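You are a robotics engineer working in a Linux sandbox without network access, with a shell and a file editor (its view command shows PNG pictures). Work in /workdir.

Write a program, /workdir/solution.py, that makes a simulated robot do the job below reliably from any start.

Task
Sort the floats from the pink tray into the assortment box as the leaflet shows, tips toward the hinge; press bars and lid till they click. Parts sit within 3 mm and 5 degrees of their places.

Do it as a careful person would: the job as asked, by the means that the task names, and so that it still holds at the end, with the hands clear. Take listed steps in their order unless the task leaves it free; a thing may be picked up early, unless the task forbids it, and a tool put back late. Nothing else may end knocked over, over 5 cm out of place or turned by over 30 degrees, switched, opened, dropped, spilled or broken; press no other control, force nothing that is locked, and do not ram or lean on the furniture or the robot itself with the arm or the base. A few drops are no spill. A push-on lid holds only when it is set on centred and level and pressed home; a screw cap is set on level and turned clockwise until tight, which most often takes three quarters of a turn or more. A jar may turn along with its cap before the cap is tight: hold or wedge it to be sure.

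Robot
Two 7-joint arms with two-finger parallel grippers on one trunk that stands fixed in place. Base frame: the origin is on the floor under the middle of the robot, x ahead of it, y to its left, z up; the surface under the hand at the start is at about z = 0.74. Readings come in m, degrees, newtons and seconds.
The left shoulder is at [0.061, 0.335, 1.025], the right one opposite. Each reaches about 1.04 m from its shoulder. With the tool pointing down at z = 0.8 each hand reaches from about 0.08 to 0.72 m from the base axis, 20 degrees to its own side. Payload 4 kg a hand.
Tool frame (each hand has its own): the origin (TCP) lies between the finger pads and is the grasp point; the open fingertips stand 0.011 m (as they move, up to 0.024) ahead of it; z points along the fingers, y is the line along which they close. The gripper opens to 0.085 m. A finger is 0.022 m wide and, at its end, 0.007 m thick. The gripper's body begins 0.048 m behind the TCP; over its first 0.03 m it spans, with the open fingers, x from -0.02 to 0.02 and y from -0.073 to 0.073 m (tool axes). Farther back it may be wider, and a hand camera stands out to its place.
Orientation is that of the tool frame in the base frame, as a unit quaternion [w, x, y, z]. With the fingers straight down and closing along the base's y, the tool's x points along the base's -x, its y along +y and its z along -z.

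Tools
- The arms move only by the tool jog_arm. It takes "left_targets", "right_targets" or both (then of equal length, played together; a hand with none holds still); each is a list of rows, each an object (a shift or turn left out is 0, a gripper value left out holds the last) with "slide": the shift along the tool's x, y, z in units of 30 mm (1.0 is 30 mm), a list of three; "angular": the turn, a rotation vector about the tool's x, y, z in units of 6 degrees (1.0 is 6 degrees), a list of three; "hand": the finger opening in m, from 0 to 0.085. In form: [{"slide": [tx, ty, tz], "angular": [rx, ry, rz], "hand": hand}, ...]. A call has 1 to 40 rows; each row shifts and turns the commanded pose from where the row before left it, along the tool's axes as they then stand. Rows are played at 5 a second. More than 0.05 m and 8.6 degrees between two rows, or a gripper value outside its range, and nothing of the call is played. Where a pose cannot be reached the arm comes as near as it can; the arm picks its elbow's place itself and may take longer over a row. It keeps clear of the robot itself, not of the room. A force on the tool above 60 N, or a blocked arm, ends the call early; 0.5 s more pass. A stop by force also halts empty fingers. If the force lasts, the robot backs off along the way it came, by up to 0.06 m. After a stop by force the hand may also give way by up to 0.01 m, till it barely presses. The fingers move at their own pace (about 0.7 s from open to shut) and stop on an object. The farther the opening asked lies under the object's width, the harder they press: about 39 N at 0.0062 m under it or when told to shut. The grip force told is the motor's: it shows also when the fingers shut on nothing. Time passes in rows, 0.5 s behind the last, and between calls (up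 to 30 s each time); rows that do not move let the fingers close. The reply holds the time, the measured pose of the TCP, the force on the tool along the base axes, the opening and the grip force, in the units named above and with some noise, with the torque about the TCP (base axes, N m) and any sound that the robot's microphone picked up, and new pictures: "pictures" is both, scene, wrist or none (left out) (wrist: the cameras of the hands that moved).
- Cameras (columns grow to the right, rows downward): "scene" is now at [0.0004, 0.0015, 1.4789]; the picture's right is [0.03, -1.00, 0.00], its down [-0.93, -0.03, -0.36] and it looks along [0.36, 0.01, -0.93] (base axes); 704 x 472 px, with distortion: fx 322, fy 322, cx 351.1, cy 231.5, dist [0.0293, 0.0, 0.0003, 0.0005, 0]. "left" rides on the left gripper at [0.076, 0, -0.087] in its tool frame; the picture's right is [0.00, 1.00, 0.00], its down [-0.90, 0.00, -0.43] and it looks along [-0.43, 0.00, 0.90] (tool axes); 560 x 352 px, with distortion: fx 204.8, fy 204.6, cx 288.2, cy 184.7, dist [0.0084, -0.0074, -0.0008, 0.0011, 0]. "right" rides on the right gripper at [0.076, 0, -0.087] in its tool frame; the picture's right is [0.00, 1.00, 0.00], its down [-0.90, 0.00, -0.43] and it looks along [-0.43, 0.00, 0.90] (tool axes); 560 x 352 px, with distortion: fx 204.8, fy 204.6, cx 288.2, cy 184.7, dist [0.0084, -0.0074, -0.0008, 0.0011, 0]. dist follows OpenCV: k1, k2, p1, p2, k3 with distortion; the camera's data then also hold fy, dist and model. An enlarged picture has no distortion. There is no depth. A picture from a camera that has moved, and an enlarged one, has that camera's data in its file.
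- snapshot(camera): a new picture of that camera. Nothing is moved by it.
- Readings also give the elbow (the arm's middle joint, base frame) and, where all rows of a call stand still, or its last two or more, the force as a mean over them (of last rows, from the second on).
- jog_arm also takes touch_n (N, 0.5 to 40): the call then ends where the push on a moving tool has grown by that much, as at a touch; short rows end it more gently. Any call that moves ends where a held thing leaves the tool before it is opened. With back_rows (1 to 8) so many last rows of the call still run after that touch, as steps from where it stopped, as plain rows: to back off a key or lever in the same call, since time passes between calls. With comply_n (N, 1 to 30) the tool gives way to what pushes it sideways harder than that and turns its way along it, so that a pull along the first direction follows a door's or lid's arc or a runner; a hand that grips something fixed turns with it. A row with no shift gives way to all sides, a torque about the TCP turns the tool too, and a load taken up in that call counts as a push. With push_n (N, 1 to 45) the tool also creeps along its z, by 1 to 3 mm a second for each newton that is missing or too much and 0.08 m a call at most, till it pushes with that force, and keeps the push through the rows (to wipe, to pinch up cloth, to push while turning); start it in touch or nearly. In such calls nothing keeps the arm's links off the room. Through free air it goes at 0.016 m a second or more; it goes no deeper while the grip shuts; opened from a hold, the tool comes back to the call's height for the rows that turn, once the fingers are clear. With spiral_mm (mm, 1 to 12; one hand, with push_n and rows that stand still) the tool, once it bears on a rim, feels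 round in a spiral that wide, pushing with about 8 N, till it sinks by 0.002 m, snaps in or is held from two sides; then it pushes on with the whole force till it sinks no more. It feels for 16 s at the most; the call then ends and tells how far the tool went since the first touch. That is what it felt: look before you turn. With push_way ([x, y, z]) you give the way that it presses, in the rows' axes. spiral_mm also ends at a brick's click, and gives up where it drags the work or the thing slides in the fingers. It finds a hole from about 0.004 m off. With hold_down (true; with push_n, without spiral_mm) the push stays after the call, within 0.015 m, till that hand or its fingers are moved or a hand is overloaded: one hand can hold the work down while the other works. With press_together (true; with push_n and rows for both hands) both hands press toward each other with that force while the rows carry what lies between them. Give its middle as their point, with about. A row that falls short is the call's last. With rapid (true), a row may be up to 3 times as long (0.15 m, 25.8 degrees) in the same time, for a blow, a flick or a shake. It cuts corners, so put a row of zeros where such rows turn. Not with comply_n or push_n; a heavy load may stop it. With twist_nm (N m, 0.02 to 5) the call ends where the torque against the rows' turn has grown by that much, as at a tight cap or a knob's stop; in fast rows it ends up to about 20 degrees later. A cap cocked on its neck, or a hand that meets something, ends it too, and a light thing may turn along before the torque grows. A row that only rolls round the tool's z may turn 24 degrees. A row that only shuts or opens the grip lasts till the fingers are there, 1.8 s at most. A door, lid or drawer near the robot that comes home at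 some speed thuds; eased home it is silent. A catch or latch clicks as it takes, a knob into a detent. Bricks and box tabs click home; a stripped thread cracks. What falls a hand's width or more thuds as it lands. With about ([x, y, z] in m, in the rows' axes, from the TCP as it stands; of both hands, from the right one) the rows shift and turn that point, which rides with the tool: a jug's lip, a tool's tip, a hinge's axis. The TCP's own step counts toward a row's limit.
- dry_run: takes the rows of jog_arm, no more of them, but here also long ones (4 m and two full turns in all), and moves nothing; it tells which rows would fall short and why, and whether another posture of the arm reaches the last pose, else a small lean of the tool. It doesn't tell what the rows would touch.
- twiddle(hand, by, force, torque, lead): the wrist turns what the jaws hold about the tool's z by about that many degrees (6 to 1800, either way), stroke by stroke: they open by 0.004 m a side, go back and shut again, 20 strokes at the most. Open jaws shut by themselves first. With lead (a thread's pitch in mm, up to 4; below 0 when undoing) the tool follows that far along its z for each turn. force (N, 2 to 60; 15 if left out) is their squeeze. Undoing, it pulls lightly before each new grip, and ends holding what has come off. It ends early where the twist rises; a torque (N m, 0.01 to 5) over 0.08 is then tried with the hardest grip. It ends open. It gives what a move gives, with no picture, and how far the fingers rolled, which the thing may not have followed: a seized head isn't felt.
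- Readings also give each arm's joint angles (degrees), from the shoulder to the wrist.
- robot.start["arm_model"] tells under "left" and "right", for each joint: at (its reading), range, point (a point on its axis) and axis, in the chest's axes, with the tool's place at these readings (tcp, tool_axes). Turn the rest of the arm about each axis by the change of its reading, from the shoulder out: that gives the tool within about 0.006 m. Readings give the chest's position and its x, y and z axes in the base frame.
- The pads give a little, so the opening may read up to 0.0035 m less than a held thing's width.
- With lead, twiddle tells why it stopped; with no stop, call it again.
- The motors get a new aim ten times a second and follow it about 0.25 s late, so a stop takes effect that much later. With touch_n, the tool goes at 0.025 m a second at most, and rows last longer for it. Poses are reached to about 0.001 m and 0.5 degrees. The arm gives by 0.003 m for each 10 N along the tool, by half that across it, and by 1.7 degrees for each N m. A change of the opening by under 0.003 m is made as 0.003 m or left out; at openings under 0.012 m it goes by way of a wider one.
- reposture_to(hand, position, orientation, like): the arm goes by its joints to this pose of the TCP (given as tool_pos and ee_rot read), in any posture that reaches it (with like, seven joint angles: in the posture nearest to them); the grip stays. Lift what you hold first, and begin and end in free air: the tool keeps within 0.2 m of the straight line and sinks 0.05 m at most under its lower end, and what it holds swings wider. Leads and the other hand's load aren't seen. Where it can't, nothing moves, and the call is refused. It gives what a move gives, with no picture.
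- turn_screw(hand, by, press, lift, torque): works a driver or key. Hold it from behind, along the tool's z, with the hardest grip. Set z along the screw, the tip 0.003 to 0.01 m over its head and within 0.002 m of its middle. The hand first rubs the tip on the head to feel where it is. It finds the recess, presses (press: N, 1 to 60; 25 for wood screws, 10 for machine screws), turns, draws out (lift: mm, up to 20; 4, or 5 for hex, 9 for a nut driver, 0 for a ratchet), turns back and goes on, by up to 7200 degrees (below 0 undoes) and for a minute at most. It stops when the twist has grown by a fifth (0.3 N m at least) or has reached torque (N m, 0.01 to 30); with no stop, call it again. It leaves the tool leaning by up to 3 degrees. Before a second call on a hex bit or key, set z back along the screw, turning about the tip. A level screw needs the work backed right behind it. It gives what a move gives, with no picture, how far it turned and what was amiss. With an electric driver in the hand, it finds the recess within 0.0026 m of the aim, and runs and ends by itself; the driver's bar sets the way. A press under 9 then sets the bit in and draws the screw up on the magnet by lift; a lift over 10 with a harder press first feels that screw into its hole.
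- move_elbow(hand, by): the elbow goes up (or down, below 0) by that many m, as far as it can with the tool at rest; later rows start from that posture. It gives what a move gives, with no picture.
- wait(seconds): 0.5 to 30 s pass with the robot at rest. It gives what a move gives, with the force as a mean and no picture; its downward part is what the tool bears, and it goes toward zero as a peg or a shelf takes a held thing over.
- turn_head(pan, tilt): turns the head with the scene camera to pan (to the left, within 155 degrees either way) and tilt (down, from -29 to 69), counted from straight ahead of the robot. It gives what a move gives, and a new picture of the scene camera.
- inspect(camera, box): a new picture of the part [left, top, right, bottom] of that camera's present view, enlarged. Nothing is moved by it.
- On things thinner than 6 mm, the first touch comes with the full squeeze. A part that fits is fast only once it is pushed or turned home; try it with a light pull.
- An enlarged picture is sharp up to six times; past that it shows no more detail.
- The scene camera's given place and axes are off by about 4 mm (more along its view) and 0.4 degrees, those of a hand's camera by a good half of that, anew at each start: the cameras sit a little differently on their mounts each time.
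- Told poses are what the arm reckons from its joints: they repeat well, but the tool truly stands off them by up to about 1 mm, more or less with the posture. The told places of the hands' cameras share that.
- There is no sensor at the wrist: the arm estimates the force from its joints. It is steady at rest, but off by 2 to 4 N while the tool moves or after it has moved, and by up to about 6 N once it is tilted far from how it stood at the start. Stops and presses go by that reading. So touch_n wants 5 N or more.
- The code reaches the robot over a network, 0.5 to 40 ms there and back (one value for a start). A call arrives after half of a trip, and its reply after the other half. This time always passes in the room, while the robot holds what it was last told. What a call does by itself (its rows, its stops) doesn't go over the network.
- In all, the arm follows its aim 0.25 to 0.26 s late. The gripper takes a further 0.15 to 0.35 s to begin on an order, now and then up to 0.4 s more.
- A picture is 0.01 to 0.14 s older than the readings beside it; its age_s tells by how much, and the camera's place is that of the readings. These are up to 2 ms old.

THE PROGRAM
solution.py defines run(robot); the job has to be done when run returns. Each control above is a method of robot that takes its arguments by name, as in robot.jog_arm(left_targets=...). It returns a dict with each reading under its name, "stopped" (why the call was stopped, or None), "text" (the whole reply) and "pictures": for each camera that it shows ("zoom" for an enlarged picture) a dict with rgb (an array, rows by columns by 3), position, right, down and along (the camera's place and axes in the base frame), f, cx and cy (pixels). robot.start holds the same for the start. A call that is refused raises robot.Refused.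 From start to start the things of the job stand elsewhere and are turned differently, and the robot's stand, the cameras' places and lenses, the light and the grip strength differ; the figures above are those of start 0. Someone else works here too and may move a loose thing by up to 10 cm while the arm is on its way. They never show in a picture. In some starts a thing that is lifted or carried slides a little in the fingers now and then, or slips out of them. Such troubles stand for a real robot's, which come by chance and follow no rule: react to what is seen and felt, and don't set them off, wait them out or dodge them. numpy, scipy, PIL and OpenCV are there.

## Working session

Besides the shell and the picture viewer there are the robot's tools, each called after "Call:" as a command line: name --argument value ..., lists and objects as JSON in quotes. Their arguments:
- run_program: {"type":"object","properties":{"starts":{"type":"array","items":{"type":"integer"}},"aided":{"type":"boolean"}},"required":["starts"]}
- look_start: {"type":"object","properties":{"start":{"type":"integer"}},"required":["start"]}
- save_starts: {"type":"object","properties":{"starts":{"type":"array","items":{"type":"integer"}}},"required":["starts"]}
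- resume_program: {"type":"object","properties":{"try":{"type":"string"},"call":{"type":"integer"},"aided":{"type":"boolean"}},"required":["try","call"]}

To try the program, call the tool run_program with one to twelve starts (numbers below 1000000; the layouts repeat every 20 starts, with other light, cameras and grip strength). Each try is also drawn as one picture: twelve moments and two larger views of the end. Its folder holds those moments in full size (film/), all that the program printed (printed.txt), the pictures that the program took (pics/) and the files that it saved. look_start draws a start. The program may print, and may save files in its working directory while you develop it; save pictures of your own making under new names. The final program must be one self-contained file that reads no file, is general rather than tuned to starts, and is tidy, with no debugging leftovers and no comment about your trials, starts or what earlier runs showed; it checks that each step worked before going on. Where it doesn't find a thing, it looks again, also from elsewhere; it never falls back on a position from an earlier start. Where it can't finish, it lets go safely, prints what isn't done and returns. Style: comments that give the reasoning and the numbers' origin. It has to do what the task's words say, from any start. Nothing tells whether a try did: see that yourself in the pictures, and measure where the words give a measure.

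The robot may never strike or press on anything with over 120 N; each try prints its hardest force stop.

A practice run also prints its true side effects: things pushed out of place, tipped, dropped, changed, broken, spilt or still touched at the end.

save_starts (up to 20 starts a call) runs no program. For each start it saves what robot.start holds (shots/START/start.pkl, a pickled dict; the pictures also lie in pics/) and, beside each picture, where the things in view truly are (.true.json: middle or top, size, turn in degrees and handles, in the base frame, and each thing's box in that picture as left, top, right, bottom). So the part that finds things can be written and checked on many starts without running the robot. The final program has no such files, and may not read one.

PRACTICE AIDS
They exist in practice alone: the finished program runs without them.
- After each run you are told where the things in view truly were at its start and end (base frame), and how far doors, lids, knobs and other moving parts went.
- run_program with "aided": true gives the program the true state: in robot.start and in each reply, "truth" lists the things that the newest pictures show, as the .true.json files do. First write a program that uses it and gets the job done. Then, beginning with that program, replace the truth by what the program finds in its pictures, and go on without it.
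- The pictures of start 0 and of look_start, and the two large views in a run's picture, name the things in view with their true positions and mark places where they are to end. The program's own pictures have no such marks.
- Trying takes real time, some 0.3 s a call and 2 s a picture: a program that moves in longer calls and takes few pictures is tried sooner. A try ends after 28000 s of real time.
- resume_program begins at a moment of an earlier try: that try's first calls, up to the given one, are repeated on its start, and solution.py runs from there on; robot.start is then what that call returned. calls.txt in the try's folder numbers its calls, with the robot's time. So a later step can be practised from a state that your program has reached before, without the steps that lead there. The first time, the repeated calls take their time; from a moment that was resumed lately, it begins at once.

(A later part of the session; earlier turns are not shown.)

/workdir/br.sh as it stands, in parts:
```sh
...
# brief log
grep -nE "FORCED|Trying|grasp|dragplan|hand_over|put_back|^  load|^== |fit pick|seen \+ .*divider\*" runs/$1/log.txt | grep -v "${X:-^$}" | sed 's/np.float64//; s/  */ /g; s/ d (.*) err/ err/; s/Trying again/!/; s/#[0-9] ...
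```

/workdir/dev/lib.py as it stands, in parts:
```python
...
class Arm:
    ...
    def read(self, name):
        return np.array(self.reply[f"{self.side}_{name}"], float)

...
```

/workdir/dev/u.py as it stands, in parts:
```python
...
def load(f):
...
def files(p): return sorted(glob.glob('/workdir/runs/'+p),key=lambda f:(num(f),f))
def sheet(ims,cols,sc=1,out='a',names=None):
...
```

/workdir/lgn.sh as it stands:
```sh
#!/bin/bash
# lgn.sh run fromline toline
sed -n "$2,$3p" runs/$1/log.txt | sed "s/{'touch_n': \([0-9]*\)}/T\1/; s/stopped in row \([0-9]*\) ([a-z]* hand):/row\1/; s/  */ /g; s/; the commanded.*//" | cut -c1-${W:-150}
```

Call:
run_program --starts '[7,6,13,15,19,3,14,18]' --aided true

```text
start 7: the program ran to its end; ended at 1046 s after 539 calls; force stops 0; side effects: none; picture: runs/030_start7/film.png
truly, at the start (base frame, m): assortment box middle [0.502, 0.029, 0.757], turned -84.0 degrees; big wooden float middle [0.623, 0.232, 0.751], turned -7.0 degrees; big wooden float middle [0.623, 0.343, 0.751], turned 13.0 degrees; big wooden float middle [0.451, 0.232, 0.751], turned -169.0 degrees; big pink float middle [0.623, 0.288, 0.75], turned 170.0 degrees; big pink float middle [0.623, 0.397, 0.75], turned -7.0 degrees; big pink float middle [0.451, 0.288, 0.75], turned 7.0 degrees; big lime float middle [0.538, 0.397, 0.751], turned 177.0 degrees; big lime float middle [0.452, 0.342, 0.751], turned 178.0 degrees; big lime float middle [0.45, 0.398, 0.751], turned -16.0 degrees; big orange float middle [0.535, 0.343, 0.753], turned -3.0 degrees; big orange float middle [0.535, 0.233, 0.753], turned -13.0 degrees; big orange float middle [0.535, 0.287, 0.753], turned 14.0 degrees; long divider middle [0.522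, -0.145, 0.761], turned 0.0 degrees; short divider middle [0.522, -0.185, 0.761], turned 0.0 degrees; keeper bar middle [0.671, -0.33, 0.746], turned 94.0 degrees
truly, at the end (base frame, m): assortment box middle [0.503, 0.029, 0.757], turned -84.0 degrees; big wooden float middle [0.527, 0.138, 0.755], turned 169.0 degrees; big wooden float middle [0.531, 0.122, 0.75], turned 5.0 degrees; big wooden float middle [0.536, 0.092, 0.75], turned 7.0 degrees; big pink float middle [0.623, 0.288, 0.75], turned 170.0 degrees; big pink float middle [0.623, 0.397, 0.75], turned -7.0 degrees; big pink float middle [0.451, 0.288, 0.75], turned 7.0 degrees; big lime float middle [0.538, 0.397, 0.751], turned 177.0 degrees; big lime float middle [0.452, 0.342, 0.751], turned 178.0 degrees; big lime float middle [0.45, 0.398, 0.751], turned -16.0 degrees; big orange float middle [0.535, 0.343, 0.753], turned -3.0 degrees; big orange float middle [0.535, 0.233, 0.753], turned -13.0 degrees; big orange float middle [0.535, 0.287, 0.753], turned 14.0 degrees; long divider middle [0.503, 0.029, 0.756], turned 96.0 degrees; short divider middle [0.502, 0.029, 0.756], turned 6.0 degrees; keeper bar middle [0.671, -0.33, 0.746], turned 94.0 degrees
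Giving up: a step keeps failing.
Not done: wooden float, pink float, pink float, pink float, lime float, lime float, lime float, orange float, orange float, orange float, keeper bar, keeper bar, keeper bar, keeper bar, lid

start 6: the program ran to its end; ended at 973 s after 552 calls; force stops 0; side effects: none; picture: runs/030_start6/film.png
truly, at the start (base frame, m): assortment box middle [0.439, 0.011, 0.757], turned -7.0 degrees; big wooden float middle [0.517, 0.226, 0.751], turned -12.0 degrees; big wooden float middle [0.527, 0.335, 0.751], turned 7.0 degrees; big wooden float middle [0.344, 0.243, 0.751], turned -175.0 degrees; big pink float middle [0.521, 0.281, 0.75], turned 165.0 degrees; big pink float middle [0.533, 0.39, 0.75], turned -12.0 degrees; big pink float middle [0.351, 0.297, 0.75], turned 1.0 degrees; big lime float middle [0.447, 0.398, 0.751], turned 172.0 degrees; big lime float middle [0.356, 0.352, 0.751], turned 172.0 degrees; big lime float middle [0.36, 0.407, 0.751], turned -21.0 degrees; big orange float middle [0.439, 0.344, 0.753], turned -9.0 degrees; big orange float middle [0.429, 0.235, 0.753], turned -19.0 degrees; big orange float middle [0.452, 0.282, 0.753], turned -48.0 degrees; long divider middle [0.422, -0.145, 0.761], turned 0.0 degrees; short divider middle [0.422, -0.185, 0.761], turned 0.0 degrees; keeper bar middle [0.519, -0.433, 0.746], turned -32.0 degrees
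truly, at the end (base frame, m): assortment box middle [0.438, -0.098, 0.77], turned 4.0 degrees; big wooden float middle [0.378, -0.054, 0.756], turned 92.0 degrees; big wooden float middle [0.345, -0.052, 0.756], turned 95.0 degrees; big wooden float middle [0.408, -0.048, 0.756], turned 93.0 degrees; big pink float middle [0.481, -0.018, 0.751], turned 179.0 degrees; big pink float middle [0.462, -0.05, 0.755], turned 99.0 degrees; big pink float middle [0.493, -0.056, 0.756], turned 96.0 degrees; big lime float middle [0.456, 0.494, 0.751], turned 172.0 degrees; big lime float middle [0.366, 0.447, 0.751], turned 172.0 degrees; big lime float middle [0.369, 0.502, 0.751], turned -21.0 degrees; big orange float middle [0.448, 0.432, 0.753], turned -11.0 degrees; big orange float middle [0.436, 0.323, 0.753], turned -21.0 degrees; big orange float middle [0.456, 0.372, 0.753], turned -50.0 degrees; long divider middle [0.438, -0.098, 0.77], turned -176.0 degrees; short divider middle [0.438, -0.097, 0.77], turned 94.0 degrees; keeper bar middle [0.519, -0.433, 0.746], turned -32.0 degrees
Giving up: a step keeps failing.
Not done: wooden float, wooden float, wooden float, pink float, pink float, pink float, lime float, lime float, lime float, orange float, orange float, orange float, keeper bar, keeper bar, keeper bar, keeper bar, lid

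start 13: the program ran to its end; ended at 1396 s after 734 calls; force stops 0; side effects: none; picture: runs/030_start13/film.png
truly, at the start (base frame, m): assortment box middle [0.485, 0.049, 0.757], turned -2.0 degrees; big wooden float middle [0.623, 0.233, 0.751], turned -7.0 degrees; big wooden float middle [0.623, 0.343, 0.751], turned 13.0 degrees; big wooden float middle [0.45, 0.233, 0.751], turned -169.0 degrees; big pink float middle [0.623, 0.288, 0.75], turned 170.0 degrees; big pink float middle [0.623, 0.398, 0.75], turned -7.0 degrees; big pink float middle [0.451, 0.288, 0.75], turned 7.0 degrees; big lime float middle [0.538, 0.398, 0.751], turned 177.0 degrees; big lime float middle [0.452, 0.343, 0.751], turned 178.0 degrees; big lime float middle [0.45, 0.398, 0.751], turned -16.0 degrees; big orange float middle [0.535, 0.343, 0.753], turned -3.0 degrees; big orange float middle [0.535, 0.233, 0.753], turned -13.0 degrees; big orange float middle [0.507, 0.297, 0.753], turned -82.0 degrees; long divider middle [0.522, -0.145, 0.761], turned 0.0 degrees; short divider middle [0.522, -0.185, 0.761], turned 0.0 degrees; keeper bar middle [0.4, -0.322, 0.754], turned 87.0 degrees
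truly, at the end (base frame, m): assortment box middle [0.501, 0.021, 0.757], turned 1.0 degrees; big wooden float middle [0.474, 0.06, 0.75], turned 91.0 degrees; big wooden float middle [0.411, 0.06, 0.75], turned 89.0 degrees; big wooden float middle [0.442, 0.06, 0.75], turned 93.0 degrees; big pink float middle [0.528, 0.06, 0.749], turned 92.0 degrees; big pink float middle [0.59, 0.061, 0.749], turned 93.0 degrees; big pink float middle [0.559, 0.06, 0.749], turned 93.0 degrees; big lime float middle [0.412, -0.025, 0.75], turned 90.0 degrees; big lime float middle [0.443, -0.023, 0.75], turned 89.0 degrees; big lime float middle [0.469, -0.004, 0.75], turned 114.0 degrees; big orange float middle [0.534, 0.469, 0.753], turned -5.0 degrees; big orange float middle [0.533, 0.359, 0.753], turned -15.0 degrees; big orange float middle [0.499, 0.43, 0.753], turned -85.0 degrees; long divider middle [0.502, 0.021, 0.756], turned -179.0 degrees; short divider middle [0.501, 0.021, 0.756], turned 91.0 degrees; keeper bar middle [0.4, -0.322, 0.754], turned 87.0 degrees
Giving up: a step keeps failing.
Not done: lime float, orange float, orange float, orange float, keeper bar, keeper bar, keeper bar, keeper bar, lid

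start 15: the program ran to its end; ended at 1355 s after 781 calls; force stops 0; side effects: none; picture: runs/030_start15/film.png
truly, at the start (base frame, m): assortment box middle [0.536, -0.012, 0.757], turned -17.0 degrees; big wooden float middle [0.623, 0.183, 0.751], turned -7.0 degrees; big wooden float middle [0.623, 0.293, 0.751], turned 13.0 degrees; big wooden float middle [0.45, 0.183, 0.751], turned -169.0 degrees; big pink float middle [0.623, 0.238, 0.75], turned 170.0 degrees; big pink float middle [0.623, 0.348, 0.75], turned -7.0 degrees; big pink float middle [0.451, 0.238, 0.75], turned 7.0 degrees; big lime float middle [0.538, 0.348, 0.751], turned 177.0 degrees; big lime float middle [0.452, 0.293, 0.751], turned 178.0 degrees; big lime float middle [0.45, 0.348, 0.751], turned -16.0 degrees; big orange float middle [0.503, 0.286, 0.753], turned 85.0 degrees; big orange float middle [0.535, 0.183, 0.753], turned -13.0 degrees; big orange float middle [0.535, 0.237, 0.753], turned 14.0 degrees; long divider middle [0.522, -0.195, 0.761], turned 0.0 degrees; short divider middle [0.522, -0.235, 0.761], turned 0.0 degrees; keeper bar middle [0.529, -0.392, 0.75], turned -161.0 degrees
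truly, at the end (base frame, m): assortment box middle [0.546, -0.008, 0.757], turned -17.0 degrees; big wooden float middle [0.531, 0.037, 0.75], turned 76.0 degrees; big wooden float middle [0.472, 0.054, 0.75], turned 74.0 degrees; big wooden float middle [0.501, 0.046, 0.75], turned 74.0 degrees; big pink float middle [0.583, 0.019, 0.749], turned 72.0 degrees; big pink float middle [0.643, 0.001, 0.749], turned 72.0 degrees; big pink float middle [0.613, 0.01, 0.749], turned 72.0 degrees; big lime float middle [0.477, -0.033, 0.75], turned 71.0 degrees; big lime float middle [0.506, -0.042, 0.75], turned 74.0 degrees; big lime float middle [0.447, -0.025, 0.75], turned 71.0 degrees; big orange float middle [0.56, -0.056, 0.752], turned 74.0 degrees; big orange float middle [0.618, -0.074, 0.752], turned 73.0 degrees; big orange float middle [0.588, -0.066, 0.752], turned 71.0 degrees; long divider middle [0.546, -0.008, 0.756], turned -17.0 degrees; short divider middle [0.546, -0.008, 0.756], turned 73.0 degrees; keeper bar middle [0.482, -0.015, 0.762], turned 163.0 degrees
The box is filled and shut.

start 19: the program ran to its end; ended at 2639 s after 1553 calls; force stops 0; side effects: none; picture: runs/030_start19/film.png
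truly, at the start (base frame, m): assortment box middle [0.468, 0.029, 0.757], turned 17.0 degrees; big wooden float middle [0.573, 0.232, 0.751], turned -7.0 degrees; big wooden float middle [0.573, 0.343, 0.751], turned 13.0 degrees; big wooden float middle [0.401, 0.232, 0.751], turned -169.0 degrees; big pink float middle [0.573, 0.288, 0.75], turned 170.0 degrees; big pink float middle [0.573, 0.397, 0.75], turned -7.0 degrees; big pink float middle [0.401, 0.288, 0.75], turned 7.0 degrees; big lime float middle [0.488, 0.397, 0.751], turned 177.0 degrees; big lime float middle [0.402, 0.342, 0.751], turned 178.0 degrees; big lime float middle [0.4, 0.398, 0.751], turned -16.0 degrees; big orange float middle [0.499, 0.342, 0.753], turned -122.0 degrees; big orange float middle [0.485, 0.233, 0.753], turned -13.0 degrees; big orange float middle [0.485, 0.287, 0.753], turned 14.0 degrees; long divider middle [0.476, -0.138, 0.761], turned -3.0 degrees; short divider middle [0.475, -0.178, 0.761], turned -3.0 degrees; keeper bar middle [0.41, -0.21, 0.754], turned -6.0 degrees
truly, at the end (base frame, m): assortment box middle [0.465, 0.006, 0.757], turned 20.0 degrees; big wooden float middle [0.367, 0.012, 0.75], turned 110.0 degrees; big wooden float middle [0.397, 0.023, 0.75], turned 110.0 degrees; big wooden float middle [0.426, 0.033, 0.75], turned 113.0 degrees; big pink float middle [0.478, 0.051, 0.749], turned 109.0 degrees; big pink float middle [0.507, 0.062, 0.749], turned 109.0 degrees; big pink float middle [0.537, 0.071, 0.749], turned 109.0 degrees; big lime float middle [0.425, -0.055, 0.75], turned 112.0 degrees; big lime float middle [0.455, -0.045, 0.75], turned 107.0 degrees; big lime float middle [0.396, -0.064, 0.75], turned 106.0 degrees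; big orange float middle [0.508, -0.029, 0.751], turned 115.0 degrees; big orange float middle [0.535, -0.013, 0.752], turned 108.0 degrees; big orange float middle [0.563, -0.004, 0.752], turned 114.0 degrees; long divider middle [0.465, 0.007, 0.756], turned -160.0 degrees; short divider middle [0.465, 0.007, 0.756], turned 110.0 degrees; keeper bar middle [0.419, -0.037, 0.762], turned -160.0 degrees
Giving up: a step keeps failing.
Not done: lime float, orange float, keeper bar, lid

start 3: the program ran to its end; ended at 1282 s after 637 calls; force stops 0; side effects: none; picture: runs/030_start3/film.png
truly, at the start (base frame, m): assortment box middle [0.392, 0.093, 0.757], turned -86.0 degrees; big wooden float middle [0.523, 0.282, 0.751], turned -7.0 degrees; big wooden float middle [0.523, 0.393, 0.751], turned 13.0 degrees; big wooden float middle [0.351, 0.282, 0.751], turned -169.0 degrees; big pink float middle [0.523, 0.338, 0.75], turned 170.0 degrees; big pink float middle [0.523, 0.447, 0.75], turned -7.0 degrees; big pink float middle [0.351, 0.338, 0.75], turned 7.0 degrees; big lime float middle [0.438, 0.447, 0.751], turned 177.0 degrees; big lime float middle [0.352, 0.392, 0.751], turned 178.0 degrees; big lime float middle [0.35, 0.448, 0.751], turned -16.0 degrees; big orange float middle [0.435, 0.393, 0.753], turned -3.0 degrees; big orange float middle [0.435, 0.283, 0.753], turned -13.0 degrees; big orange float middle [0.435, 0.337, 0.753], turned 14.0 degrees; long divider middle [0.422, -0.095, 0.761], turned 0.0 degrees; short divider middle [0.422, -0.135, 0.761], turned 0.0 degrees; keeper bar middle [0.357, -0.195, 0.754], turned 0.0 degrees
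truly, at the end (base frame, m): assortment box middle [0.394, 0.092, 0.757], turned -87.0 degrees; big wooden float middle [0.428, 0.184, 0.75], turned 4.0 degrees; big wooden float middle [0.434, 0.255, 0.747], turned -1.0 degrees; big wooden float middle [0.43, 0.152, 0.75], turned 1.0 degrees; big pink float middle [0.522, 0.362, 0.75], turned 170.0 degrees; big pink float middle [0.523, 0.472, 0.75], turned -7.0 degrees; big pink float middle [0.351, 0.363, 0.75], turned 7.0 degrees; big lime float middle [0.438, 0.472, 0.751], turned 177.0 degrees; big lime float middle [0.351, 0.418, 0.751], turned 178.0 degrees; big lime float middle [0.35, 0.473, 0.751], turned -16.0 degrees; big orange float middle [0.435, 0.417, 0.753], turned -3.0 degrees; big orange float middle [0.435, 0.308, 0.753], turned -13.0 degrees; big orange float middle [0.435, 0.362, 0.753], turned 14.0 degrees; long divider middle [0.394, 0.092, 0.756], turned 93.0 degrees; short divider middle [0.395, 0.092, 0.756], turned 3.0 degrees; keeper bar middle [0.358, -0.195, 0.754], turned 0.0 degrees
Giving up: a step keeps failing.
Not done: wooden float, pink float, pink float, pink float, lime float, lime float, lime float, orange float, orange float, orange float, keeper bar, keeper bar, keeper bar, keeper bar, lid

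start 14: the program ran to its end; ended at 1240 s after 652 calls; force stops 0; side effects: none; picture: runs/030_start14/film.png
truly, at the start (base frame, m): assortment box middle [0.331, 0.045, 0.757], turned -89.0 degrees; big wooden float middle [0.473, 0.233, 0.751], turned -7.0 degrees; big wooden float middle [0.473, 0.343, 0.751], turned 13.0 degrees; big wooden float middle [0.3, 0.233, 0.751], turned -169.0 degrees; big pink float middle [0.473, 0.288, 0.75], turned 170.0 degrees; big pink float middle [0.473, 0.398, 0.75], turned -7.0 degrees; big pink float middle [0.301, 0.288, 0.75], turned 7.0 degrees; big lime float middle [0.388, 0.398, 0.751], turned 177.0 degrees; big lime float middle [0.302, 0.343, 0.751], turned 178.0 degrees; big lime float middle [0.3, 0.398, 0.751], turned -16.0 degrees; big orange float middle [0.385, 0.343, 0.753], turned -3.0 degrees; big orange float middle [0.385, 0.233, 0.753], turned -13.0 degrees; big orange float middle [0.385, 0.287, 0.753], turned 14.0 degrees; long divider middle [0.372, -0.145, 0.761], turned 0.0 degrees; short divider middle [0.372, -0.185, 0.761], turned 0.0 degrees; keeper bar middle [0.261, -0.353, 0.746], turned 161.0 degrees
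truly, at the end (base frame, m): assortment box middle [0.331, 0.045, 0.757], turned -89.0 degrees; big wooden float middle [0.37, 0.073, 0.75], turned 2.0 degrees; big wooden float middle [0.369, 0.136, 0.75], turned 3.0 degrees; big wooden float middle [0.368, 0.104, 0.75], turned 2.0 degrees; big pink float middle [0.369, 0.019, 0.749], turned 2.0 degrees; big pink float middle [0.371, -0.012, 0.749], turned 1.0 degrees; big pink float middle [0.323, 0.078, 0.749], turned -86.0 degrees; big lime float middle [0.387, 0.421, 0.751], turned 178.0 degrees; big lime float middle [0.302, 0.366, 0.751], turned 178.0 degrees; big lime float middle [0.3, 0.421, 0.751], turned -16.0 degrees; big orange float middle [0.385, 0.366, 0.753], turned -3.0 degrees; big orange float middle [0.386, 0.256, 0.753], turned -13.0 degrees; big orange float middle [0.385, 0.31, 0.753], turned 15.0 degrees; long divider middle [0.332, 0.045, 0.756], turned -89.0 degrees; short divider middle [0.332, 0.045, 0.756], turned 1.0 degrees; keeper bar middle [0.261, -0.353, 0.746], turned 161.0 degrees
Giving up: a step keeps failing.
Not done: pink float, lime float, lime float, lime float, orange float, orange float, orange float, keeper bar, keeper bar, keeper bar, keeper bar, lid

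start 18: the program ran to its end; ended at 895 s after 430 calls; force stops 0; side effects: none; picture: runs/030_start18/film.png
truly, at the start (base frame, m): assortment box middle [0.361, -0.006, 0.757], turned -89.0 degrees; big wooden float middle [0.523, 0.182, 0.751], turned -7.0 degrees; big wooden float middle [0.523, 0.293, 0.751], turned 13.0 degrees; big wooden float middle [0.351, 0.182, 0.751], turned -169.0 degrees; big pink float middle [0.523, 0.238, 0.75], turned 170.0 degrees; big pink float middle [0.523, 0.347, 0.75], turned -7.0 degrees; big pink float middle [0.351, 0.238, 0.75], turned 7.0 degrees; big lime float middle [0.438, 0.347, 0.751], turned 177.0 degrees; big lime float middle [0.352, 0.292, 0.751], turned 178.0 degrees; big lime float middle [0.35, 0.348, 0.751], turned -16.0 degrees; big orange float middle [0.435, 0.293, 0.753], turned -3.0 degrees; big orange float middle [0.435, 0.183, 0.753], turned -13.0 degrees; big orange float middle [0.453, 0.238, 0.753], turned 108.0 degrees; long divider middle [0.42, -0.191, 0.761], turned 1.0 degrees; short divider middle [0.42, -0.231, 0.761], turned 1.0 degrees; keeper bar middle [0.524, -0.432, 0.746], turned -154.0 degrees
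truly, at the end (base frame, m): assortment box middle [0.362, -0.007, 0.757], turned -89.0 degrees; big wooden float middle [0.4, 0.051, 0.75], turned 0.0 degrees; big wooden float middle [0.427, 0.125, 0.747], turned 13.0 degrees; big wooden float middle [0.4, 0.084, 0.75], turned 2.0 degrees; big pink float middle [0.523, 0.259, 0.75], turned 170.0 degrees; big pink float middle [0.523, 0.369, 0.75], turned -7.0 degrees; big pink float middle [0.351, 0.259, 0.75], turned 7.0 degrees; big lime float middle [0.438, 0.369, 0.751], turned 177.0 degrees; big lime float middle [0.352, 0.314, 0.751], turned 178.0 degrees; big lime float middle [0.35, 0.369, 0.751], turned -16.0 degrees; big orange float middle [0.435, 0.314, 0.753], turned -3.0 degrees; big orange float middle [0.435, 0.204, 0.753], turned -13.0 degrees; big orange float middle [0.453, 0.26, 0.753], turned 108.0 degrees; long divider middle [0.362, -0.006, 0.756], turned -89.0 degrees; short divider middle [0.362, -0.007, 0.756], turned 1.0 degrees; keeper bar middle [0.524, -0.432, 0.746], turned -154.0 degrees
Giving up: a step keeps failing.
Not done: wooden float, pink float, pink float, pink float, lime float, lime float, lime float, orange float, orange float, orange float, keeper bar, keeper bar, keeper bar, keeper bar, lid
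```

```bash
cd /workdir; for s in 6 19 15; do echo "#### $s"; grep -nE "FORCED|^Trying|dragplan| - put_back| - hand_over" runs/030_start$s/log.txt | grep -v "forced drop" | sed 's/Trying again/!/; s/#[0-9]* real.*//; s/  */ /g' | cut -c1-110 | head -${N:-44}; done
```

```text
#### 6
286:FORCED DROP pink float [ 26.9 33.5 186.3]
333:!: the fingers have not caught the pink float.
477:!: the pink float has slipped from the fingers.
628: dragplan None
629:!: there was no room to take the pink float.
685:!: the box is nowhere to be seen.
826:!: the fingers have not caught the wooden float.
1148:!: the wooden float is no longer where it was.
1393:!: the wooden float is no longer where it was.
#### 19
754:!: no loose lime float is to be seen.
875: dragplan None
876:!: there was no room to take the lime float.
940: dragplan None
941:!: there was no room to take the lime float.
1088: dragplan None
1089:!: there was no room to take the lime float.
1284:!: no loose lime float is to be seen.
2374:FORCED DROP keeper bar [ -98.3 -138.1 76.4]
2505:FORCED DROP keeper bar [-26.8 -79.9 76.9]
3164:!: the fingers have not caught the lime float.
3254:!: the fingers have not caught the lime float.
3503: - hand_over 
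3585:FORCED DROP keeper bar [ 31.9 -79.7 76.7]
3676:!: the box is not where it seemed to be.
3762:!: the box is not where it seemed to be.
3812:!: the box is not where it seemed to be.
3857:!: the box is not where it seemed to be.
3896:!: the box is not where it seemed to be.
3942:!: the box is not where it seemed to be.
3992:!: the box is not where it seemed to be.
4040:!: the box is not where it seemed to be.
4209:!: the box is not where it seemed to be.
4260:!: the box is not where it seemed to be.
4308:!: the box is not where it seemed to be.
4356:!: the box is not where it seemed to be.
4407:!: the box is not where it seemed to be.
4457:!: the box is not where it seemed to be.
4508:!: the box is not where it seemed to be.
4558:!: the box is not where it seemed to be.
#### 15
336:FORCED DROP pink float [58.2 32.9 74. ]
621:FORCED DROP orange float [-46.4 134.3 209.8]
1040:FORCED DROP keeper bar [ -34.5 -128. 76.8]
1164:FORCED DROP keeper bar [ 81.1 -176.5 77.2]
1352: - hand_over 
```

```bash
cd /workdir && ./lgn.sh 030_start6 286 640 | grep -E "seen \+ pink|grasp|fit pick|fit_box|Trying|view v.*(peer|pick)| T[0-9]| g[1-9][0-9]" | sed 's/ d (.*) err/ err/; s/ j \[.*\]//' | cut -c1-125 | head -70
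```

```text
Trying again: forced drop.
 fit_box box (439.9 11.8 742.8|0.0 0.0 -7.3) 3.25 err [ 0.9 0.8 -14.2] -0
 seen + pink float (508.6 69.5 749.2|-0.0 -0.0 -159.6) 0.84 err [-0.4 0.5 0.2] -1
 fit_box box (439.5 11.7 742.8|0.0 0.0 -7.3) 3.39 err [ 0.5 0.7 -14.2] -0
 seen + pink float (508.8 69.2 749.2|-0.0 -0.0 -159.5) 0.79 err [-0.2 0.2 0.2] -0
 view v037_peer
 seen + pink float (508.8 69.6 749.2|-0.0 -0.0 -158.9) 0.92 err [-0.2 0.6 0.2] 0
 grasp ('(-5.5 9.9 22.2|0.0 176.1 -37.4)', 24, False, 27.0)
 view v038_pick
 fit pick pink float (509.0 69.3 749.7|-0.5 -0.1 -159.3) 0.90 err [0. 0.3 0.7] -0
 fit pick pink float (508.4 69.2 749.0|-0.0 -0.0 -159.2) 0.89 err [-0.6 0.2 0. ] -0
 jog#168 l 12 T6 t318 [519.6 61.1 776. ] y21 w24.3 g0 F [1.1 0.9 2.4] row12 touch 
 jog#171 l 5 T6 t321 [517.9 61.7 774.1] y21 w15.3 g0 F [ 1.9 -0.2 2.2] 
Trying again: the fingers have not caught the pink float.
 fit_box box (439.6 13.9 742.8|0.0 0.0 -6.8) 3.32 err [ 0.6 0.9 -14.2] 0
 seen + pink float (507.8 71.4 749.2|-0.0 -0.0 -158.6) 0.85 err [-0.2 0.4 0.2] 0
 fit_box box (439.3 14.0 742.8|0.0 0.0 -6.8) 3.46 err [ 0.3 1. -14.2] 0
 seen + pink float (507.9 71.2 749.2|-0.0 -0.0 -158.8) 0.80 err [-0.1 0.2 0.2] 0
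 view v041_peer
 seen + pink float (542.0 484.6 749.2|0.0 0.0 -12.5) 0.93 err [-0. -0.4 -0.8] -0
 grasp ('(-5.5 -0.0 20.5|0.0 180.0 0.0)', 24, True, np.float64(0.0))
 view v042_pick
 fit pick pink float (542.2 485.2 750.8|0.0 0.3 -12.6) 0.92 err [0.2 0.2 0.8] -1
 fit pick pink float (542.3 485.3 750.2|0.0 0.0 -12.6) 0.94 err [0.3 0.3 0.2] -1
 jog#190 l 12 T6 t357 [537.7 486.8 771.3] y168 w24.9 g0 F [-2.4 0.8 0.3] 
 jog#191 l 1 t358 [537.6 486.8 771.3] y167 w12.3 g18 F [ 0.1 -0.1 -1.1] 
 jog#192 l 1 t359 [537.6 486.8 771.3] y167 w12.3 g18 F [ 0.3 0. -1.2] 
 jog#193 l 5 t361 [538.1 486.1 806.9] y167 w12.3 g18 F [ 0.4 -0.2 -2.2] 
 jog#195 l 5 t364 [536.4 487. 952.3] y167 w12.3 g18 F [ 0.2 0.5 -0.7] 
 jog#196 l 40 t373 [470.1 42.7 884.4] y-97 w12.3 g18 F [-0.9 -2. 0.5] 
 jog#197 l 3 t374 [470.2 43.6 816.6] y-97 w12.3 g18 F [-0.7 0.5 -0.6] 
 fit_box box (439.4 13.9 742.8|0.0 0.0 -6.8) 3.00 err [ 0.4 0.9 -14.2] 0
 jog#200 l 1 t375 [471.3 42.5 817. ] y-97 w12.3 g18 F [ 0.2 -1.2 -1.6] 
 jog#201 l 2 t376 [471.3 42.7 816.9] y-97 w12.3 g18 F [ 0.1 -1.3 -1.5] 
 jog#202 l 2 t377 [469.6 44. 816.7] y-97 w12.3 g18 F [-0.8 -0.8 -1.6] 
 jog#203 l 9 T6 t379 [469.7 43.6 781.6] y-97 w12.3 g18 F [ 0.2 0.1 -0.2] 
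 jog#204 l 2 t380 [470. 43.7 782.1] y-97 w12.3 g18 F [ 0.2 0.3 -0.3] 
 jog#205 l 2 t381 [470. 43.7 782. ] y-97 w12.3 g18 F [ 0.4 0.3 -0.3] 
 jog#206 l 9 T6 t383 [469.7 42.9 771.8] y-97 w12.3 g18 F [-0.7 -0.1 3.7] 
 fit_box box (439.3 14.2 742.8|0.0 0.0 -6.7) 3.25 err [ 0.3 1.2 -14.2] 0
 view v046_peer
 seen + pink float (360.6 391.5 749.2|0.0 0.0 1.6) 0.94 err [ 0.6 -0.5 -0.8] -0
 grasp ('(-5.5 -0.0 20.5|0.0 180.0 0.0)', 24, True, np.float64(0.0))
 view v047_pick
 fit pick pink float (360.8 392.1 750.7|-0.0 0.0 1.6) 0.93 err [0.8 0.1 0.7] -0
 fit pick pink float (361.2 392.1 750.2|0.0 0.0 1.5) 0.96 err [1.2 0.1 0.2] -0
 jog#220 l 12 T6 t407 [356.1 392.5 770.2] y-179 w24.3 g0 F [-0.2 0. -0.1] 
 jog#221 l 1 t408 [356.1 392.5 770.5] y-179 w12.3 g17 F [-0.4 0.4 0.4] 
 jog#222 l 1 t409 [356.1 392.5 770.5] y-179 w12.3 g17 F [-0.4 0.2 0.3] 
 jog#223 l 5 t410 [355.8 392.5 806. ] y-178 w12.3 g17 F [ 0.7 -1.7 -1.4] 
 jog#225 l 5 t413 [355.1 393.3 952.2] y-178 w12.3 g18 F [ 0.6 1.5 -1. ] 
 jog#226 l 40 t422 [501.6 41.2 930.2] y-96 w12.3 g17 F [-1.1 0.3 2. ] 
 jog#227 l 5 t423 [502. 40.8 817. ] y-96 w12.3 g17 F [-0.8 -0.9 2.3] 
 jog#228 l 2 t424 [502. 40.9 818. ] y-96 w12.3 g17 F [ 0. -0.7 2.3] 
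 jog#229 l 2 t425 [500.6 40. 815. ] y-96 w12.3 g17 F [0.7 1.1 0.2] 
 fit_box box (439.3 14.0 742.8|0.0 0.0 -6.8) 2.94 err [ 0.3 1. -14.2] 0
 jog#232 l 1 t426 [500.8 40. 815.3] y-96 w12.3 g18 F [0.7 1.1 0.1] 
 jog#233 l 9 T6 t428 [500.7 38.9 781. ] y-96 w12.3 g17 F [-0.1 -1.6 1.1] 
 jog#234 l 2 t429 [500.8 38.9 781.2] y-96 w12.3 g17 F [ 0. -1.5 0.8] 
 jog#235 l 9 T6 t432 [501.9 38.8 771.7] y-96 w12.3 g17 F [ 1.2 -1.3 1.8] row9 touch 
 fit_box box (439.2 13.9 742.8|0.0 0.0 -6.8) 3.25 err [ 0.2 0.9 -14.2] 0
 view v051_peer
 view v052_peer
 seen + pink float (508.3 71.0 749.2|-0.0 -0.0 -160.3) 0.87 err [ 0.3 -1. 0.2] -1
 grasp ('(-12.0 9.9 22.2|0.0 176.1 -37.4)', 18, False, np.float64(48.2))
 view v053_pick
 fit pick pink float (508.3 71.5 750.2|-0.2 -0.0 -159.7) 0.86 err [ 0.3 -0.5 1.2] -1
 fit pick pink float (507.7 72.0 749.0|-0.0 -0.0 -159.5) 0.85 err [-0.3 -0. 0. ] -1
 jog#254 l 12 T6 t462 [522.6 66.3 772.3] y20 w18.3 g0 F [-0.1 0.1 2.7] 
 jog#257 l 3 T6 t465 [523.3 67. 771.9] y21 w15.6 g0 F [ 2.2 -0.6 4.3] 
```

```bash
cd /workdir && ./lgn.sh 030_start6 468 500 | grep -v "seen -" | sed 's/ d (.*) err/ err/; s/ j \[[^]]*\]//' | cut -c1-125; cat > dev/t.py <<'EOF'
from u import *
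ims=[];names=[]
for s in (6,7,13,3,14,18):
    fs=files('030_start%d/v*_peer.pkl'%s)
    log=open('/workdir/runs/030_start%d/log.txt'%s).read()
    m=[k for k in re.findall(r'view (v\d+_peer)\n(?:   seen.*\n)*  grasp',log)]
    n=m[-1] if s!=6 else 'v052_peer'
    ims.append(load('/workdir/runs/030_start%d/%s.pkl'%(s,n)).rgb); names.append('%d %s'%(s,n))
sheet(ims,3,.8,'a',names)
EOF
cd dev; python3 t.py; cd ..; for s in 7 13 3 14 18; do echo "#### $s"; grep -E "FORCED|^Trying|dragplan| - put_back| - hand_over" runs/030_start$s/log.txt | grep -v "forced drop" | sed 's/Trying again/!/; s/#[0-9]* real.*//; s/  */ /g' | cut -c1-110 | awk '{c[$0]++; if(c[$0]==1)o[n++]=$0} END{for(i=0;i<n;i++)print c[o[i]],o[i]}'; done
```

```text
 fit pick pink float (508.3 71.5 750.2|-0.2 -0.0 -159.7) 0.86 err [ 0.3 -0.5 1.2] -1
 fit pick pink float (507.7 72.0 749.0|-0.0 -0.0 -159.5) 0.85 err [-0.3 -0. 0. ] -1
 jog#254 l 12 T6 t462 [522.6 66.3 772.3] y20 w18.3 g0 F [-0.1 0.1 2.7] 
 jog#255 l 1 t463 [522.6 66.3 772.4] y20 w18.3 g0 F [0.9 0.1 0.5] 
 jog#256 l 1 t464 [523.4 66.2 772.3] y21 w15.6 g0 F [ 1.4 -0.4 0.4] 
 jog#257 l 3 T6 t465 [523.3 67. 771.9] y21 w15.6 g0 F [ 2.2 -0.6 4.3] 
 jog#258 l 1 t466 [523.5 68. 771.9] y21 w10.8 g21 F [ 0.4 -0.8 5. ] 
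 jog#259 l 1 t467 [523.5 68. 771.9] y21 w10.8 g20 F [ 0.4 -0.8 5. ] 
 jog#260 l 5 t468 [526.6 56.5 795.7] y21 w4.8 g0 F [-0.9 1.6 -1.9] row5 the held thing left the tool
Trying again: the pink float has slipped from the fingers.
== install 7 pink float #260 real 535
 - check_box 7 pink float #260 real 535
 jog#261 l 1 t469 [528.9 49.3 814.3] y21 w9.9 g0 F [ 0.3 0.4 -0.8] 
 jog#262 l 21 t474 [503.7 56.7 873.1] y-97 w9.9 g0 F [ 1.3 -0.4 -1.5] 
 view v054_view_box
 fit_box box (440.7 15.5 742.8|0.0 0.0 -6.3) 3.00 err [ 0.7 1.5 -14.2] -0
 chk pink float (-0.6 -0.0 0.0|0.0 0.0 4.3) 0.92 true (0.4 -0.2 0.0|0.0 0.0 4.3)
 chk pink float (-0.6 0.2 0.0|0.0 0.0 -1.3) 0.93 true (-0.2 0.0 0.0|0.0 0.0 -1.7)
 chk pink float (-0.0 -0.0 0.0|0.0 0.0 0.0) 0.00 true (-0.2 31.5 0.0|0.0 0.0 -1.7)
 seen + pink float (471.4 49.4 749.2|0.0 0.0 88.2) 0.92 err [0.4 0.4 0.2] 0
 seen + pink float (498.4 83.2 749.2|-0.0 -0.0 -174.9) 0.85 err [ 0.4 1.2 -0.8] -2
 elbow [23.3, 39.0, -13.9, 85.3, 10.6, 56.9, 56.7] [0.5036, 0.0566, 0.8731] 478.1
 jog#265 l 5 t480 [388.4 71.8 872.8] y-97 w9.9 g0 F [ 1.2 0.5 -0.5] 
 view v055_view_box
 fit_box box (440.2 15.1 742.8|0.0 0.0 -6.2) 3.04 err [ 0.2 1.1 -14.2] -0
 chk wooden float (0.4 0.2 0.0|0.0 -0.0 -0.4) 0.88 true (1.3 0.0 -0.3|0.0 4.0 0.2)
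#### 7
1  - put_back 
1 !: the short divider does not go down into its place.
1 FORCED DROP wooden float [-89.8 38.7 77.1]
1 FORCED DROP wooden float [-121. 92.3 134.6]
7  dragplan None
7 !: there was no room to take the wooden float.
2 !: no loose wooden float is to be seen.
#### 13
1 FORCED DROP pink float [ 95.2 321.5 209. ]
1 FORCED DROP lime float [-43.7 -26.5 89.1]
5 !: the fingers have not caught the lime float.
1  dragplan ('(453.0 25.7 780.8|40.5 -175.4 -0.0)', array([ 5.3, -10.8, 0. ]))
5 !: there was no room to take the lime float.
2  dragplan None
1  dragplan ('(458.4 16.6 780.8|40.4 -175.4 -0.0)', array([ 4.3, -11.2, 0. ]))
1  dragplan ('(463.7 6.0 780.8|36.3 -176.3 -0.0)', array([ 4.7, -11. , 0. ]))
#### 3
1  - put_back 
1 !: the short divider does not go down into its place.
1 FORCED DROP wooden float [-154.2 70.1 78.2]
5  dragplan None
5 !: there was no room to take the wooden float.
5 !: no loose wooden float is to be seen.
#### 14
1 FORCED DROP wooden float [-64.1 35.6 78. ]
1  - put_back 
1 FORCED DROP pink float [-97.2 -7. 74.6]
6  dragplan None
6 !: there was no room to take the pink float.
3 !: no loose pink float is to be seen.
#### 18
1 FORCED DROP wooden float [-155.4 75.4 98.3]
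9  dragplan None
9 !: there was no room to take the wooden float.
1 !: the fingers have not caught the wooden float.
```

View /workdir/pics/a.png

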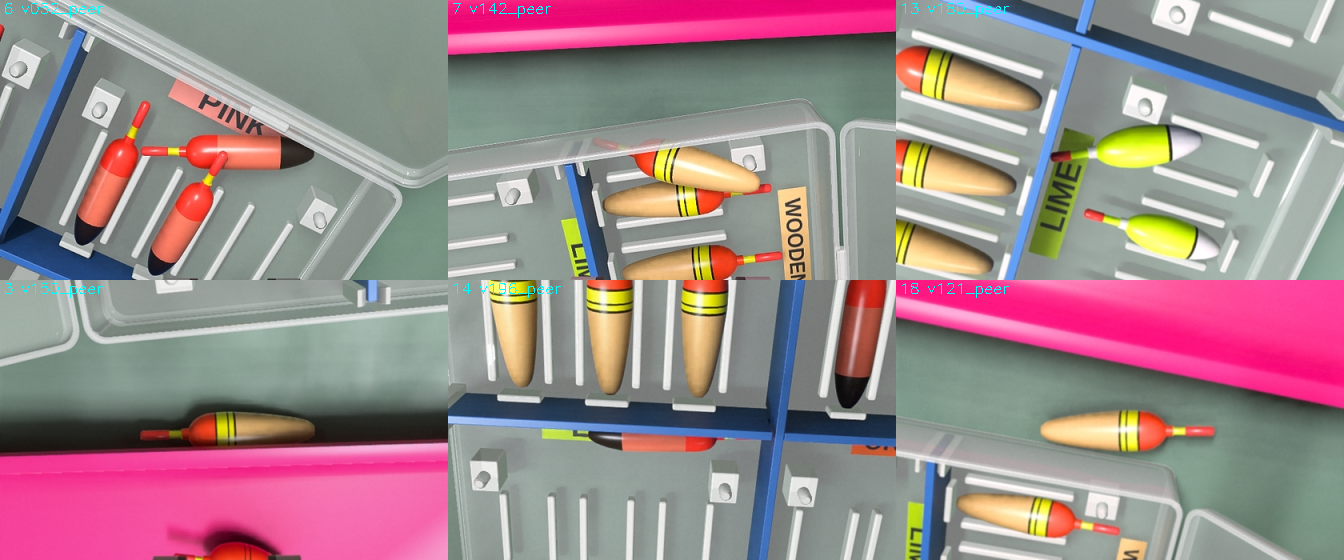

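```bash
cd /workdir && ./lgn.sh 030_start6 502 545 | grep -v "seen -\|chk" | sed 's/ d (.*) err/ err/' | cut -c1-135; echo; ./lgn.sh 030_start19 600 880 | grep -E "^==|chk lime|seen . lime|Trying|grasp" | cut -c1-125 | head -40
```

```text
 seen + pink float (471.2 49.0 749.2|0.0 0.0 88.7) 0.93 err [0.2 0. 0.2] 1
== install 5 pink float #266 real 554
 - check_box 5 pink float #266 real 554
 jog#267 l 5 t484 [504. 58.9 872.7] y-96 w9.9 g0 F [ 1.6 -1.7 -1. ] j [ 23 38 -13 56] 
 view v056_view_box
 fit_box box (440.5 15.4 742.8|0.0 0.0 -6.4) 3.04 err [ 0.5 1.4 -14.2] -0
 seen + pink float (498.3 83.1 749.2|-0.0 -0.0 -174.8) 0.85 err [ 0.3 1.1 -0.8] -2
 jog#269 l 5 t488 [388.1 71.7 873.6] y-96 w9.9 g0 F [ 0.1 -3.4 -0.9] j [ 27 28 -14 48] 
 view v057_view_box
 fit_box box (439.8 15.3 742.8|0.0 0.0 -6.4) 3.11 err [ -0.2 1.3 -14.2] -0
 seen + pink float (499.3 82.9 749.2|-0.0 -0.0 -174.7) 0.73 err [ 1.3 0.9 -0.8] -2
== install 7 pink float #270 real 568
 - check_box 7 pink float #270 real 568
 jog#271 l 5 t493 [502.9 59. 872.7] y-96 w9.9 g0 F [ 0.8 -0.3 -0.2] j [ 23 38 -14 56] 

 seen + lime float (422.0 -31.5 750.1|3.7 -2.8 109.8) 0.98 err [-0. 0.5 0.1] -1
 seen - lime float (392.4 -38.7 750.1|3.8 -2.7 106.8) 0.96 err [-0.6 0.3 0.1] -1
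 seen - lime float (425.2 4.3 750.2|-5.5 -1.2 -157.3) 0.45 err [ 3.2 36.3 0.2] -88
 grasp ('(-6.1 -0.0 20.5|-0.0 -176.0 -0.0)', 25, True, 0.0)
 chk lime float (0.5 0.5 0.0|0.0 -0.0 1.0) 0.89 true (0.4 0.1 0.1|0.1 4.0 1.6)
 chk lime float (1.0 -1.1 0.0|-0.0 -0.0 -3.1) 0.89 true (0.3 -0.7 0.1|-0.1 4.0 -3.4)
== install 10 lime float #337 real 645
 seen - lime float (392.6 -40.3 750.3|3.8 -2.7 107.5) 0.83 err [ 0.6 -1.3 0.3] -0
 seen - lime float (424.8 -30.3 750.1|3.5 -2.9 102.9) 0.83 err [ 1.8 -0.3 0.1] -0
 seen - lime float (400.1 49.4 750.1|-0.2 -4.0 -7.1) 0.50 err [-22.9 79.4 0.1] 70
 seen - lime float (369.7 37.5 750.1|1.0 -3.9 20.0) 0.48 err [-22.3 76.5 0.1] -88
 seen - lime float (399.8 -2.5 750.1|0.6 -4.0 20.3) 0.46 err [-23.2 27.5 0.1] -83
 seen - lime float (737.9 486.1 750.3|-0.1 -4.0 14.9) 0.50 err [335.9 20.1 -0.7] 17
 seen - lime float (392.8 -40.3 750.1|3.8 -2.7 107.3) 0.83 err [ 0.8 -1.3 0.1] -1
 seen - lime float (424.8 -30.3 750.2|3.5 -2.9 103.1) 0.81 err [ 1.8 -0.3 0.2] 0
 seen + lime float (783.7 -88.2 750.0|3.0 -3.2 81.9) 0.65 err [360.7 -58.2 0. ] -21
 seen - lime float (391.7 -39.2 750.2|3.8 -2.7 108.0) 0.86 err [-0.3 -0.2 0.2] 0
 seen - lime float (423.0 -29.5 750.2|3.5 -2.9 103.3) 0.82 err [-0. 0.5 0.2] 0
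 seen - lime float (374.0 40.3 750.1|1.3 -3.9 35.4) 0.56 err [-18. 79.3 0.1] -73
 seen - lime float (397.1 45.7 749.9|6.2 0.1 178.5) 0.55 err [-25.9 75.7 -0.1] 76
 seen - lime float (404.1 49.8 750.2|1.3 -3.8 33.5) 0.55 err [-18.9 79.8 0.2] -69
 seen - lime float (423.1 55.5 750.1|6.3 0.0 179.8) 0.54 err [ 0.1 85.5 0.1] 77
 seen - lime float (405.1 1.0 750.2|0.8 -4.0 25.3) 0.51 err [-17.9 31. 0.2] -78
 seen - lime float (773.2 93.2 750.0|-3.8 -2.8 -109.3) 0.42 err [350.2 123.2 -0. ] -32
 seen - lime float (746.0 439.5 750.1|-0.4 -4.0 -12.1) 0.45 err [344. -26.5 -0.9] -10
 seen - lime float (730.8 474.6 750.1|-2.4 -3.5 -74.9) 0.53 err [328.8 8.6 -0.9] -73
 seen - lime float (770.9 576.2 750.1|0.5 -4.0 11.1) 0.48 err [368.9 110.2 -0.9] 13
 seen - lime float (750.2 543.8 750.2|-2.5 -3.5 -71.8) 0.42 err [348.2 77.8 -0.8] -70
 seen - lime float (424.5 -28.2 750.1|3.5 -2.9 102.9) 0.87 err [1.5 1.8 0.1] -0
 seen - lime float (393.2 -38.2 750.1|3.8 -2.7 107.5) 0.84 err [1.2 0.8 0.1] -0
 seen - lime float (430.9 -33.8 750.0|0.7 -4.0 15.8) 0.47 err [ 7.9 -3.8 0. ] -87
 seen - lime float (407.5 -2.0 750.3|0.5 -4.0 20.8) 0.45 err [-15.5 28. 0.3] -82
 seen - lime float (424.2 -28.1 750.1|3.6 -2.9 101.7) 0.77 err [1.2 1.9 0.1] -1
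 seen - lime float (433.3 1.4 750.0|-6.0 -1.0 -174.9) 0.49 err [10.3 31.4 0. ] 82
 seen - lime float (771.3 -86.1 750.2|-3.4 -2.9 -92.8) 0.44 err [348.3 -56.1 0.2] -16
Trying again: no loose lime float is to be seen.
== install 10 lime float #375 real 750
 chk lime float (0.3 0.6 0.0|0.0 -0.0 0.9) 0.95 true (0.3 0.1 0.1|0.1 4.0 1.7)
 chk lime float (0.5 -1.2 0.0|0.0 -0.0 -2.3) 0.81 true (0.2 -0.7 0.1|-0.1 4.0 -3.3)
 chk lime float (-4.1 -2.1 0.0|-0.0 0.0 1.8) 0.23 true (0.2 30.8 0.1|-0.1 4.0 -3.3)
```

```bash
cd /workdir && ./lgn.sh 030_start6 560 650 | grep -v "seen -\|chk\|check_box" | sed 's/ d (.*) err/ err/; s/ j \[[^]]*\]//' | cut -c1-105 | tail -42;  ./lgn.sh 030_start19 640 880 | grep -E "^==|view |seen \+ lime|grasp" | cut -c1-105 | tr '\n' ' ' | sed 's/ view//g'
```

```text
 seen + wooden float (381.8 9.3 750.4|2.9 -3.3 84.0) 0.72 err [ 2.8 -0.7 -3.6] 3
 seen + pink float (490.7 13.1 749.2|0.0 0.0 162.3) 0.69 err [ 2.7 0.1 -0.8] 0
 seen + orange float (438.4 325.1 751.6|0.3 -7.0 -16.7) 0.66 err [ 2.4 2.1 -1.4] 4
 seen + lime float (366.9 450.7 750.1|6.1 -0.3 173.8) 0.70 err [ 0.9 3.7 -0.9] 2
 seen + orange float (457.8 376.3 751.8|-2.2 -6.9 -49.1) 0.68 err [ 1.8 4.3 -1.2] 1
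 seen + lime float (370.9 506.1 750.1|-0.5 -4.0 -21.4) 0.67 err [ 1.9 4.1 -0.9] -0
 seen + lime float (458.4 498.3 750.2|6.1 -0.3 173.5) 0.67 err [ 2.4 4.3 -0.8] 2
 seen + orange float (449.6 435.1 751.6|0.4 -7.0 -6.8) 0.66 err [ 1.6 3.1 -1.4] 4
 seen + orange float (438.3 325.1 751.6|-0.4 -7.0 -16.9) 0.66 err [ 2.3 2.1 -1.4] 4
 seen + pink float (465.3 -13.3 749.2|0.0 0.0 86.7) 0.87 err [ 5.3 -0.3 -4.8] 3
 seen + pink float (494.7 -26.8 749.2|0.0 0.0 83.9) 0.86 err [ 5.7 0.2 -5.8] 4
 jog#288 l 17 t534 [489.4 13.2 877.8] y-108 w9.9 g0 F [-0.5 -0.9 -0.8] 
 jog#289 l 2 t535 [489.4 13.3 878.1] y-108 w9.9 g0 F [-0.5 -0.7 -1.2] 
 jog#290 l 2 t536 [490.6 13.3 879.1] y-108 w9.9 g0 F [ 0. -1.8 -1.7] 
 view v065_peer
 seen + pink float (460.4 -11.9 749.2|0.0 0.0 83.4) 0.97 err [ 0.4 1.1 -4.8] -1
 seen + pink float (489.5 -25.7 749.2|0.0 0.0 80.3) 0.91 err [ 0.5 1.3 -5.8] 0
 seen + pink float (488.7 13.3 749.2|0.0 0.0 161.7) 0.85 err [ 0.7 0.3 -0.8] -0
 grasp None
 - drag #291 real 641
 dragplan None
Trying again: there was no room to take the pink float.
== install 7 pink float #291 real 641
 jog#292 l 4 t540 [503.2 57.9 873. ] y-96 w9.9 g0 F [ 1.9 -1.2 -0.9] 
 view v066_view_box
 fit_box box (437.2 17.5 742.8|0.0 0.0 -8.6) 0.00 err [ 13.2 70.5 -24.2] 3
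 fit_box box (424.4 -53.8 742.8|0.0 0.0 -12.0) 0.78 err [ 0.4 -0.8 -24.2] -0
 fit_box box (396.5 -47.7 742.8|0.0 0.0 -12.0) 0.00 err [-27.5 5.3 -24.2] -0
 fit_box box (441.4 -57.5 742.8|0.0 0.0 -12.1) 0.11 err [ 17.4 -4.5 -24.2] -0
 jog#294 l 6 t542 [503.3 58.2 993.3] y-96 w9.9 g0 F [-0.1 -1.3 -0.7] 
 view v067_view_box
 fit_box box (446.9 15.7 742.8|0.0 0.0 -7.3) 0.00 err [ 22.9 68.7 -24.2] 5
 fit_box box (423.3 -54.2 742.8|0.0 0.0 -12.7) 0.64 err [ -0.7 -1.2 -24.2] -1
 fit_box box (399.7 -46.9 742.8|0.0 0.0 -10.5) 0.00 err [-24.3 6.1 -24.2] 2
 fit_box box (443.1 -57.4 742.8|0.0 0.0 -11.9) 0.11 err [ 19.1 -4.4 -24.2] 0
 - find_box #295 real 647
 jog#296 l 15 t545 [ 400.7 550.4 1060.5] y-120 w9.9 g0 F [ 0. -1.6 -1.4] 
 view v068_scene
 view v069_scene
 view v070_scene
 fit_box box (429.4 -55.2 742.8|0.0 0.0 -11.9) 1.24 err [ 5.4 -2.2 -24.2] 0
 fit_box box (406.4 -50.4 742.8|0.0 0.0 -11.9) 0.11 err [-17.6 2.6 -24.2] 0
 v068_peer  v069_scene  v070_scene  v071_scene  seen + lime float (783.7 -88.2 750.0|3.0 -3.2 81.9) 0.65 err [360.7 -58.2 0. ] -21  v072_peer  v073_peer  v074_peer  v075_peer  v076_peer  v077_peer  v078_peer  v079_peer  v080_peer  v081_peer  v082_peer == install 10 lime float #375 real 750  v083_view_box  v084_view_box  v085_peer  v086_scene  v087_scene  v088_scene  seen + lime float (783.8 -88.4 750.0|3.0 -3.2 81.9) 0.64 err [360.8 -58.4 0. ] -21  seen + lime float (783.7 -88.1 750.0|3.0 -3.2 82.1) 0.64 err [360.7 -58.1 0. ] -21  v089_peer  v090_peer  seen + lime float (374.2 40.6 750.2|1.3 -3.9 35.0) 0.56 err [-17.8 79.6 0.2] -73  seen + lime float (397.2 45.7 749.9|6.2 0.1 178.4) 0.55 err [-25.8 75.7 -0.1] 75  seen + lime float (424.3 55.4 750.1|6.3 0.0 179.1) 0.54 err [ 1.3 85.4 0.1] 76  v091_peer  seen + lime float (402.1 55.5 750.1|1.0 -3.9 18.6) 0.55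 err [-20.9 85.5 0.1] -84  grasp None == install 10 lime float #397 real 833  v092_view_box 
```

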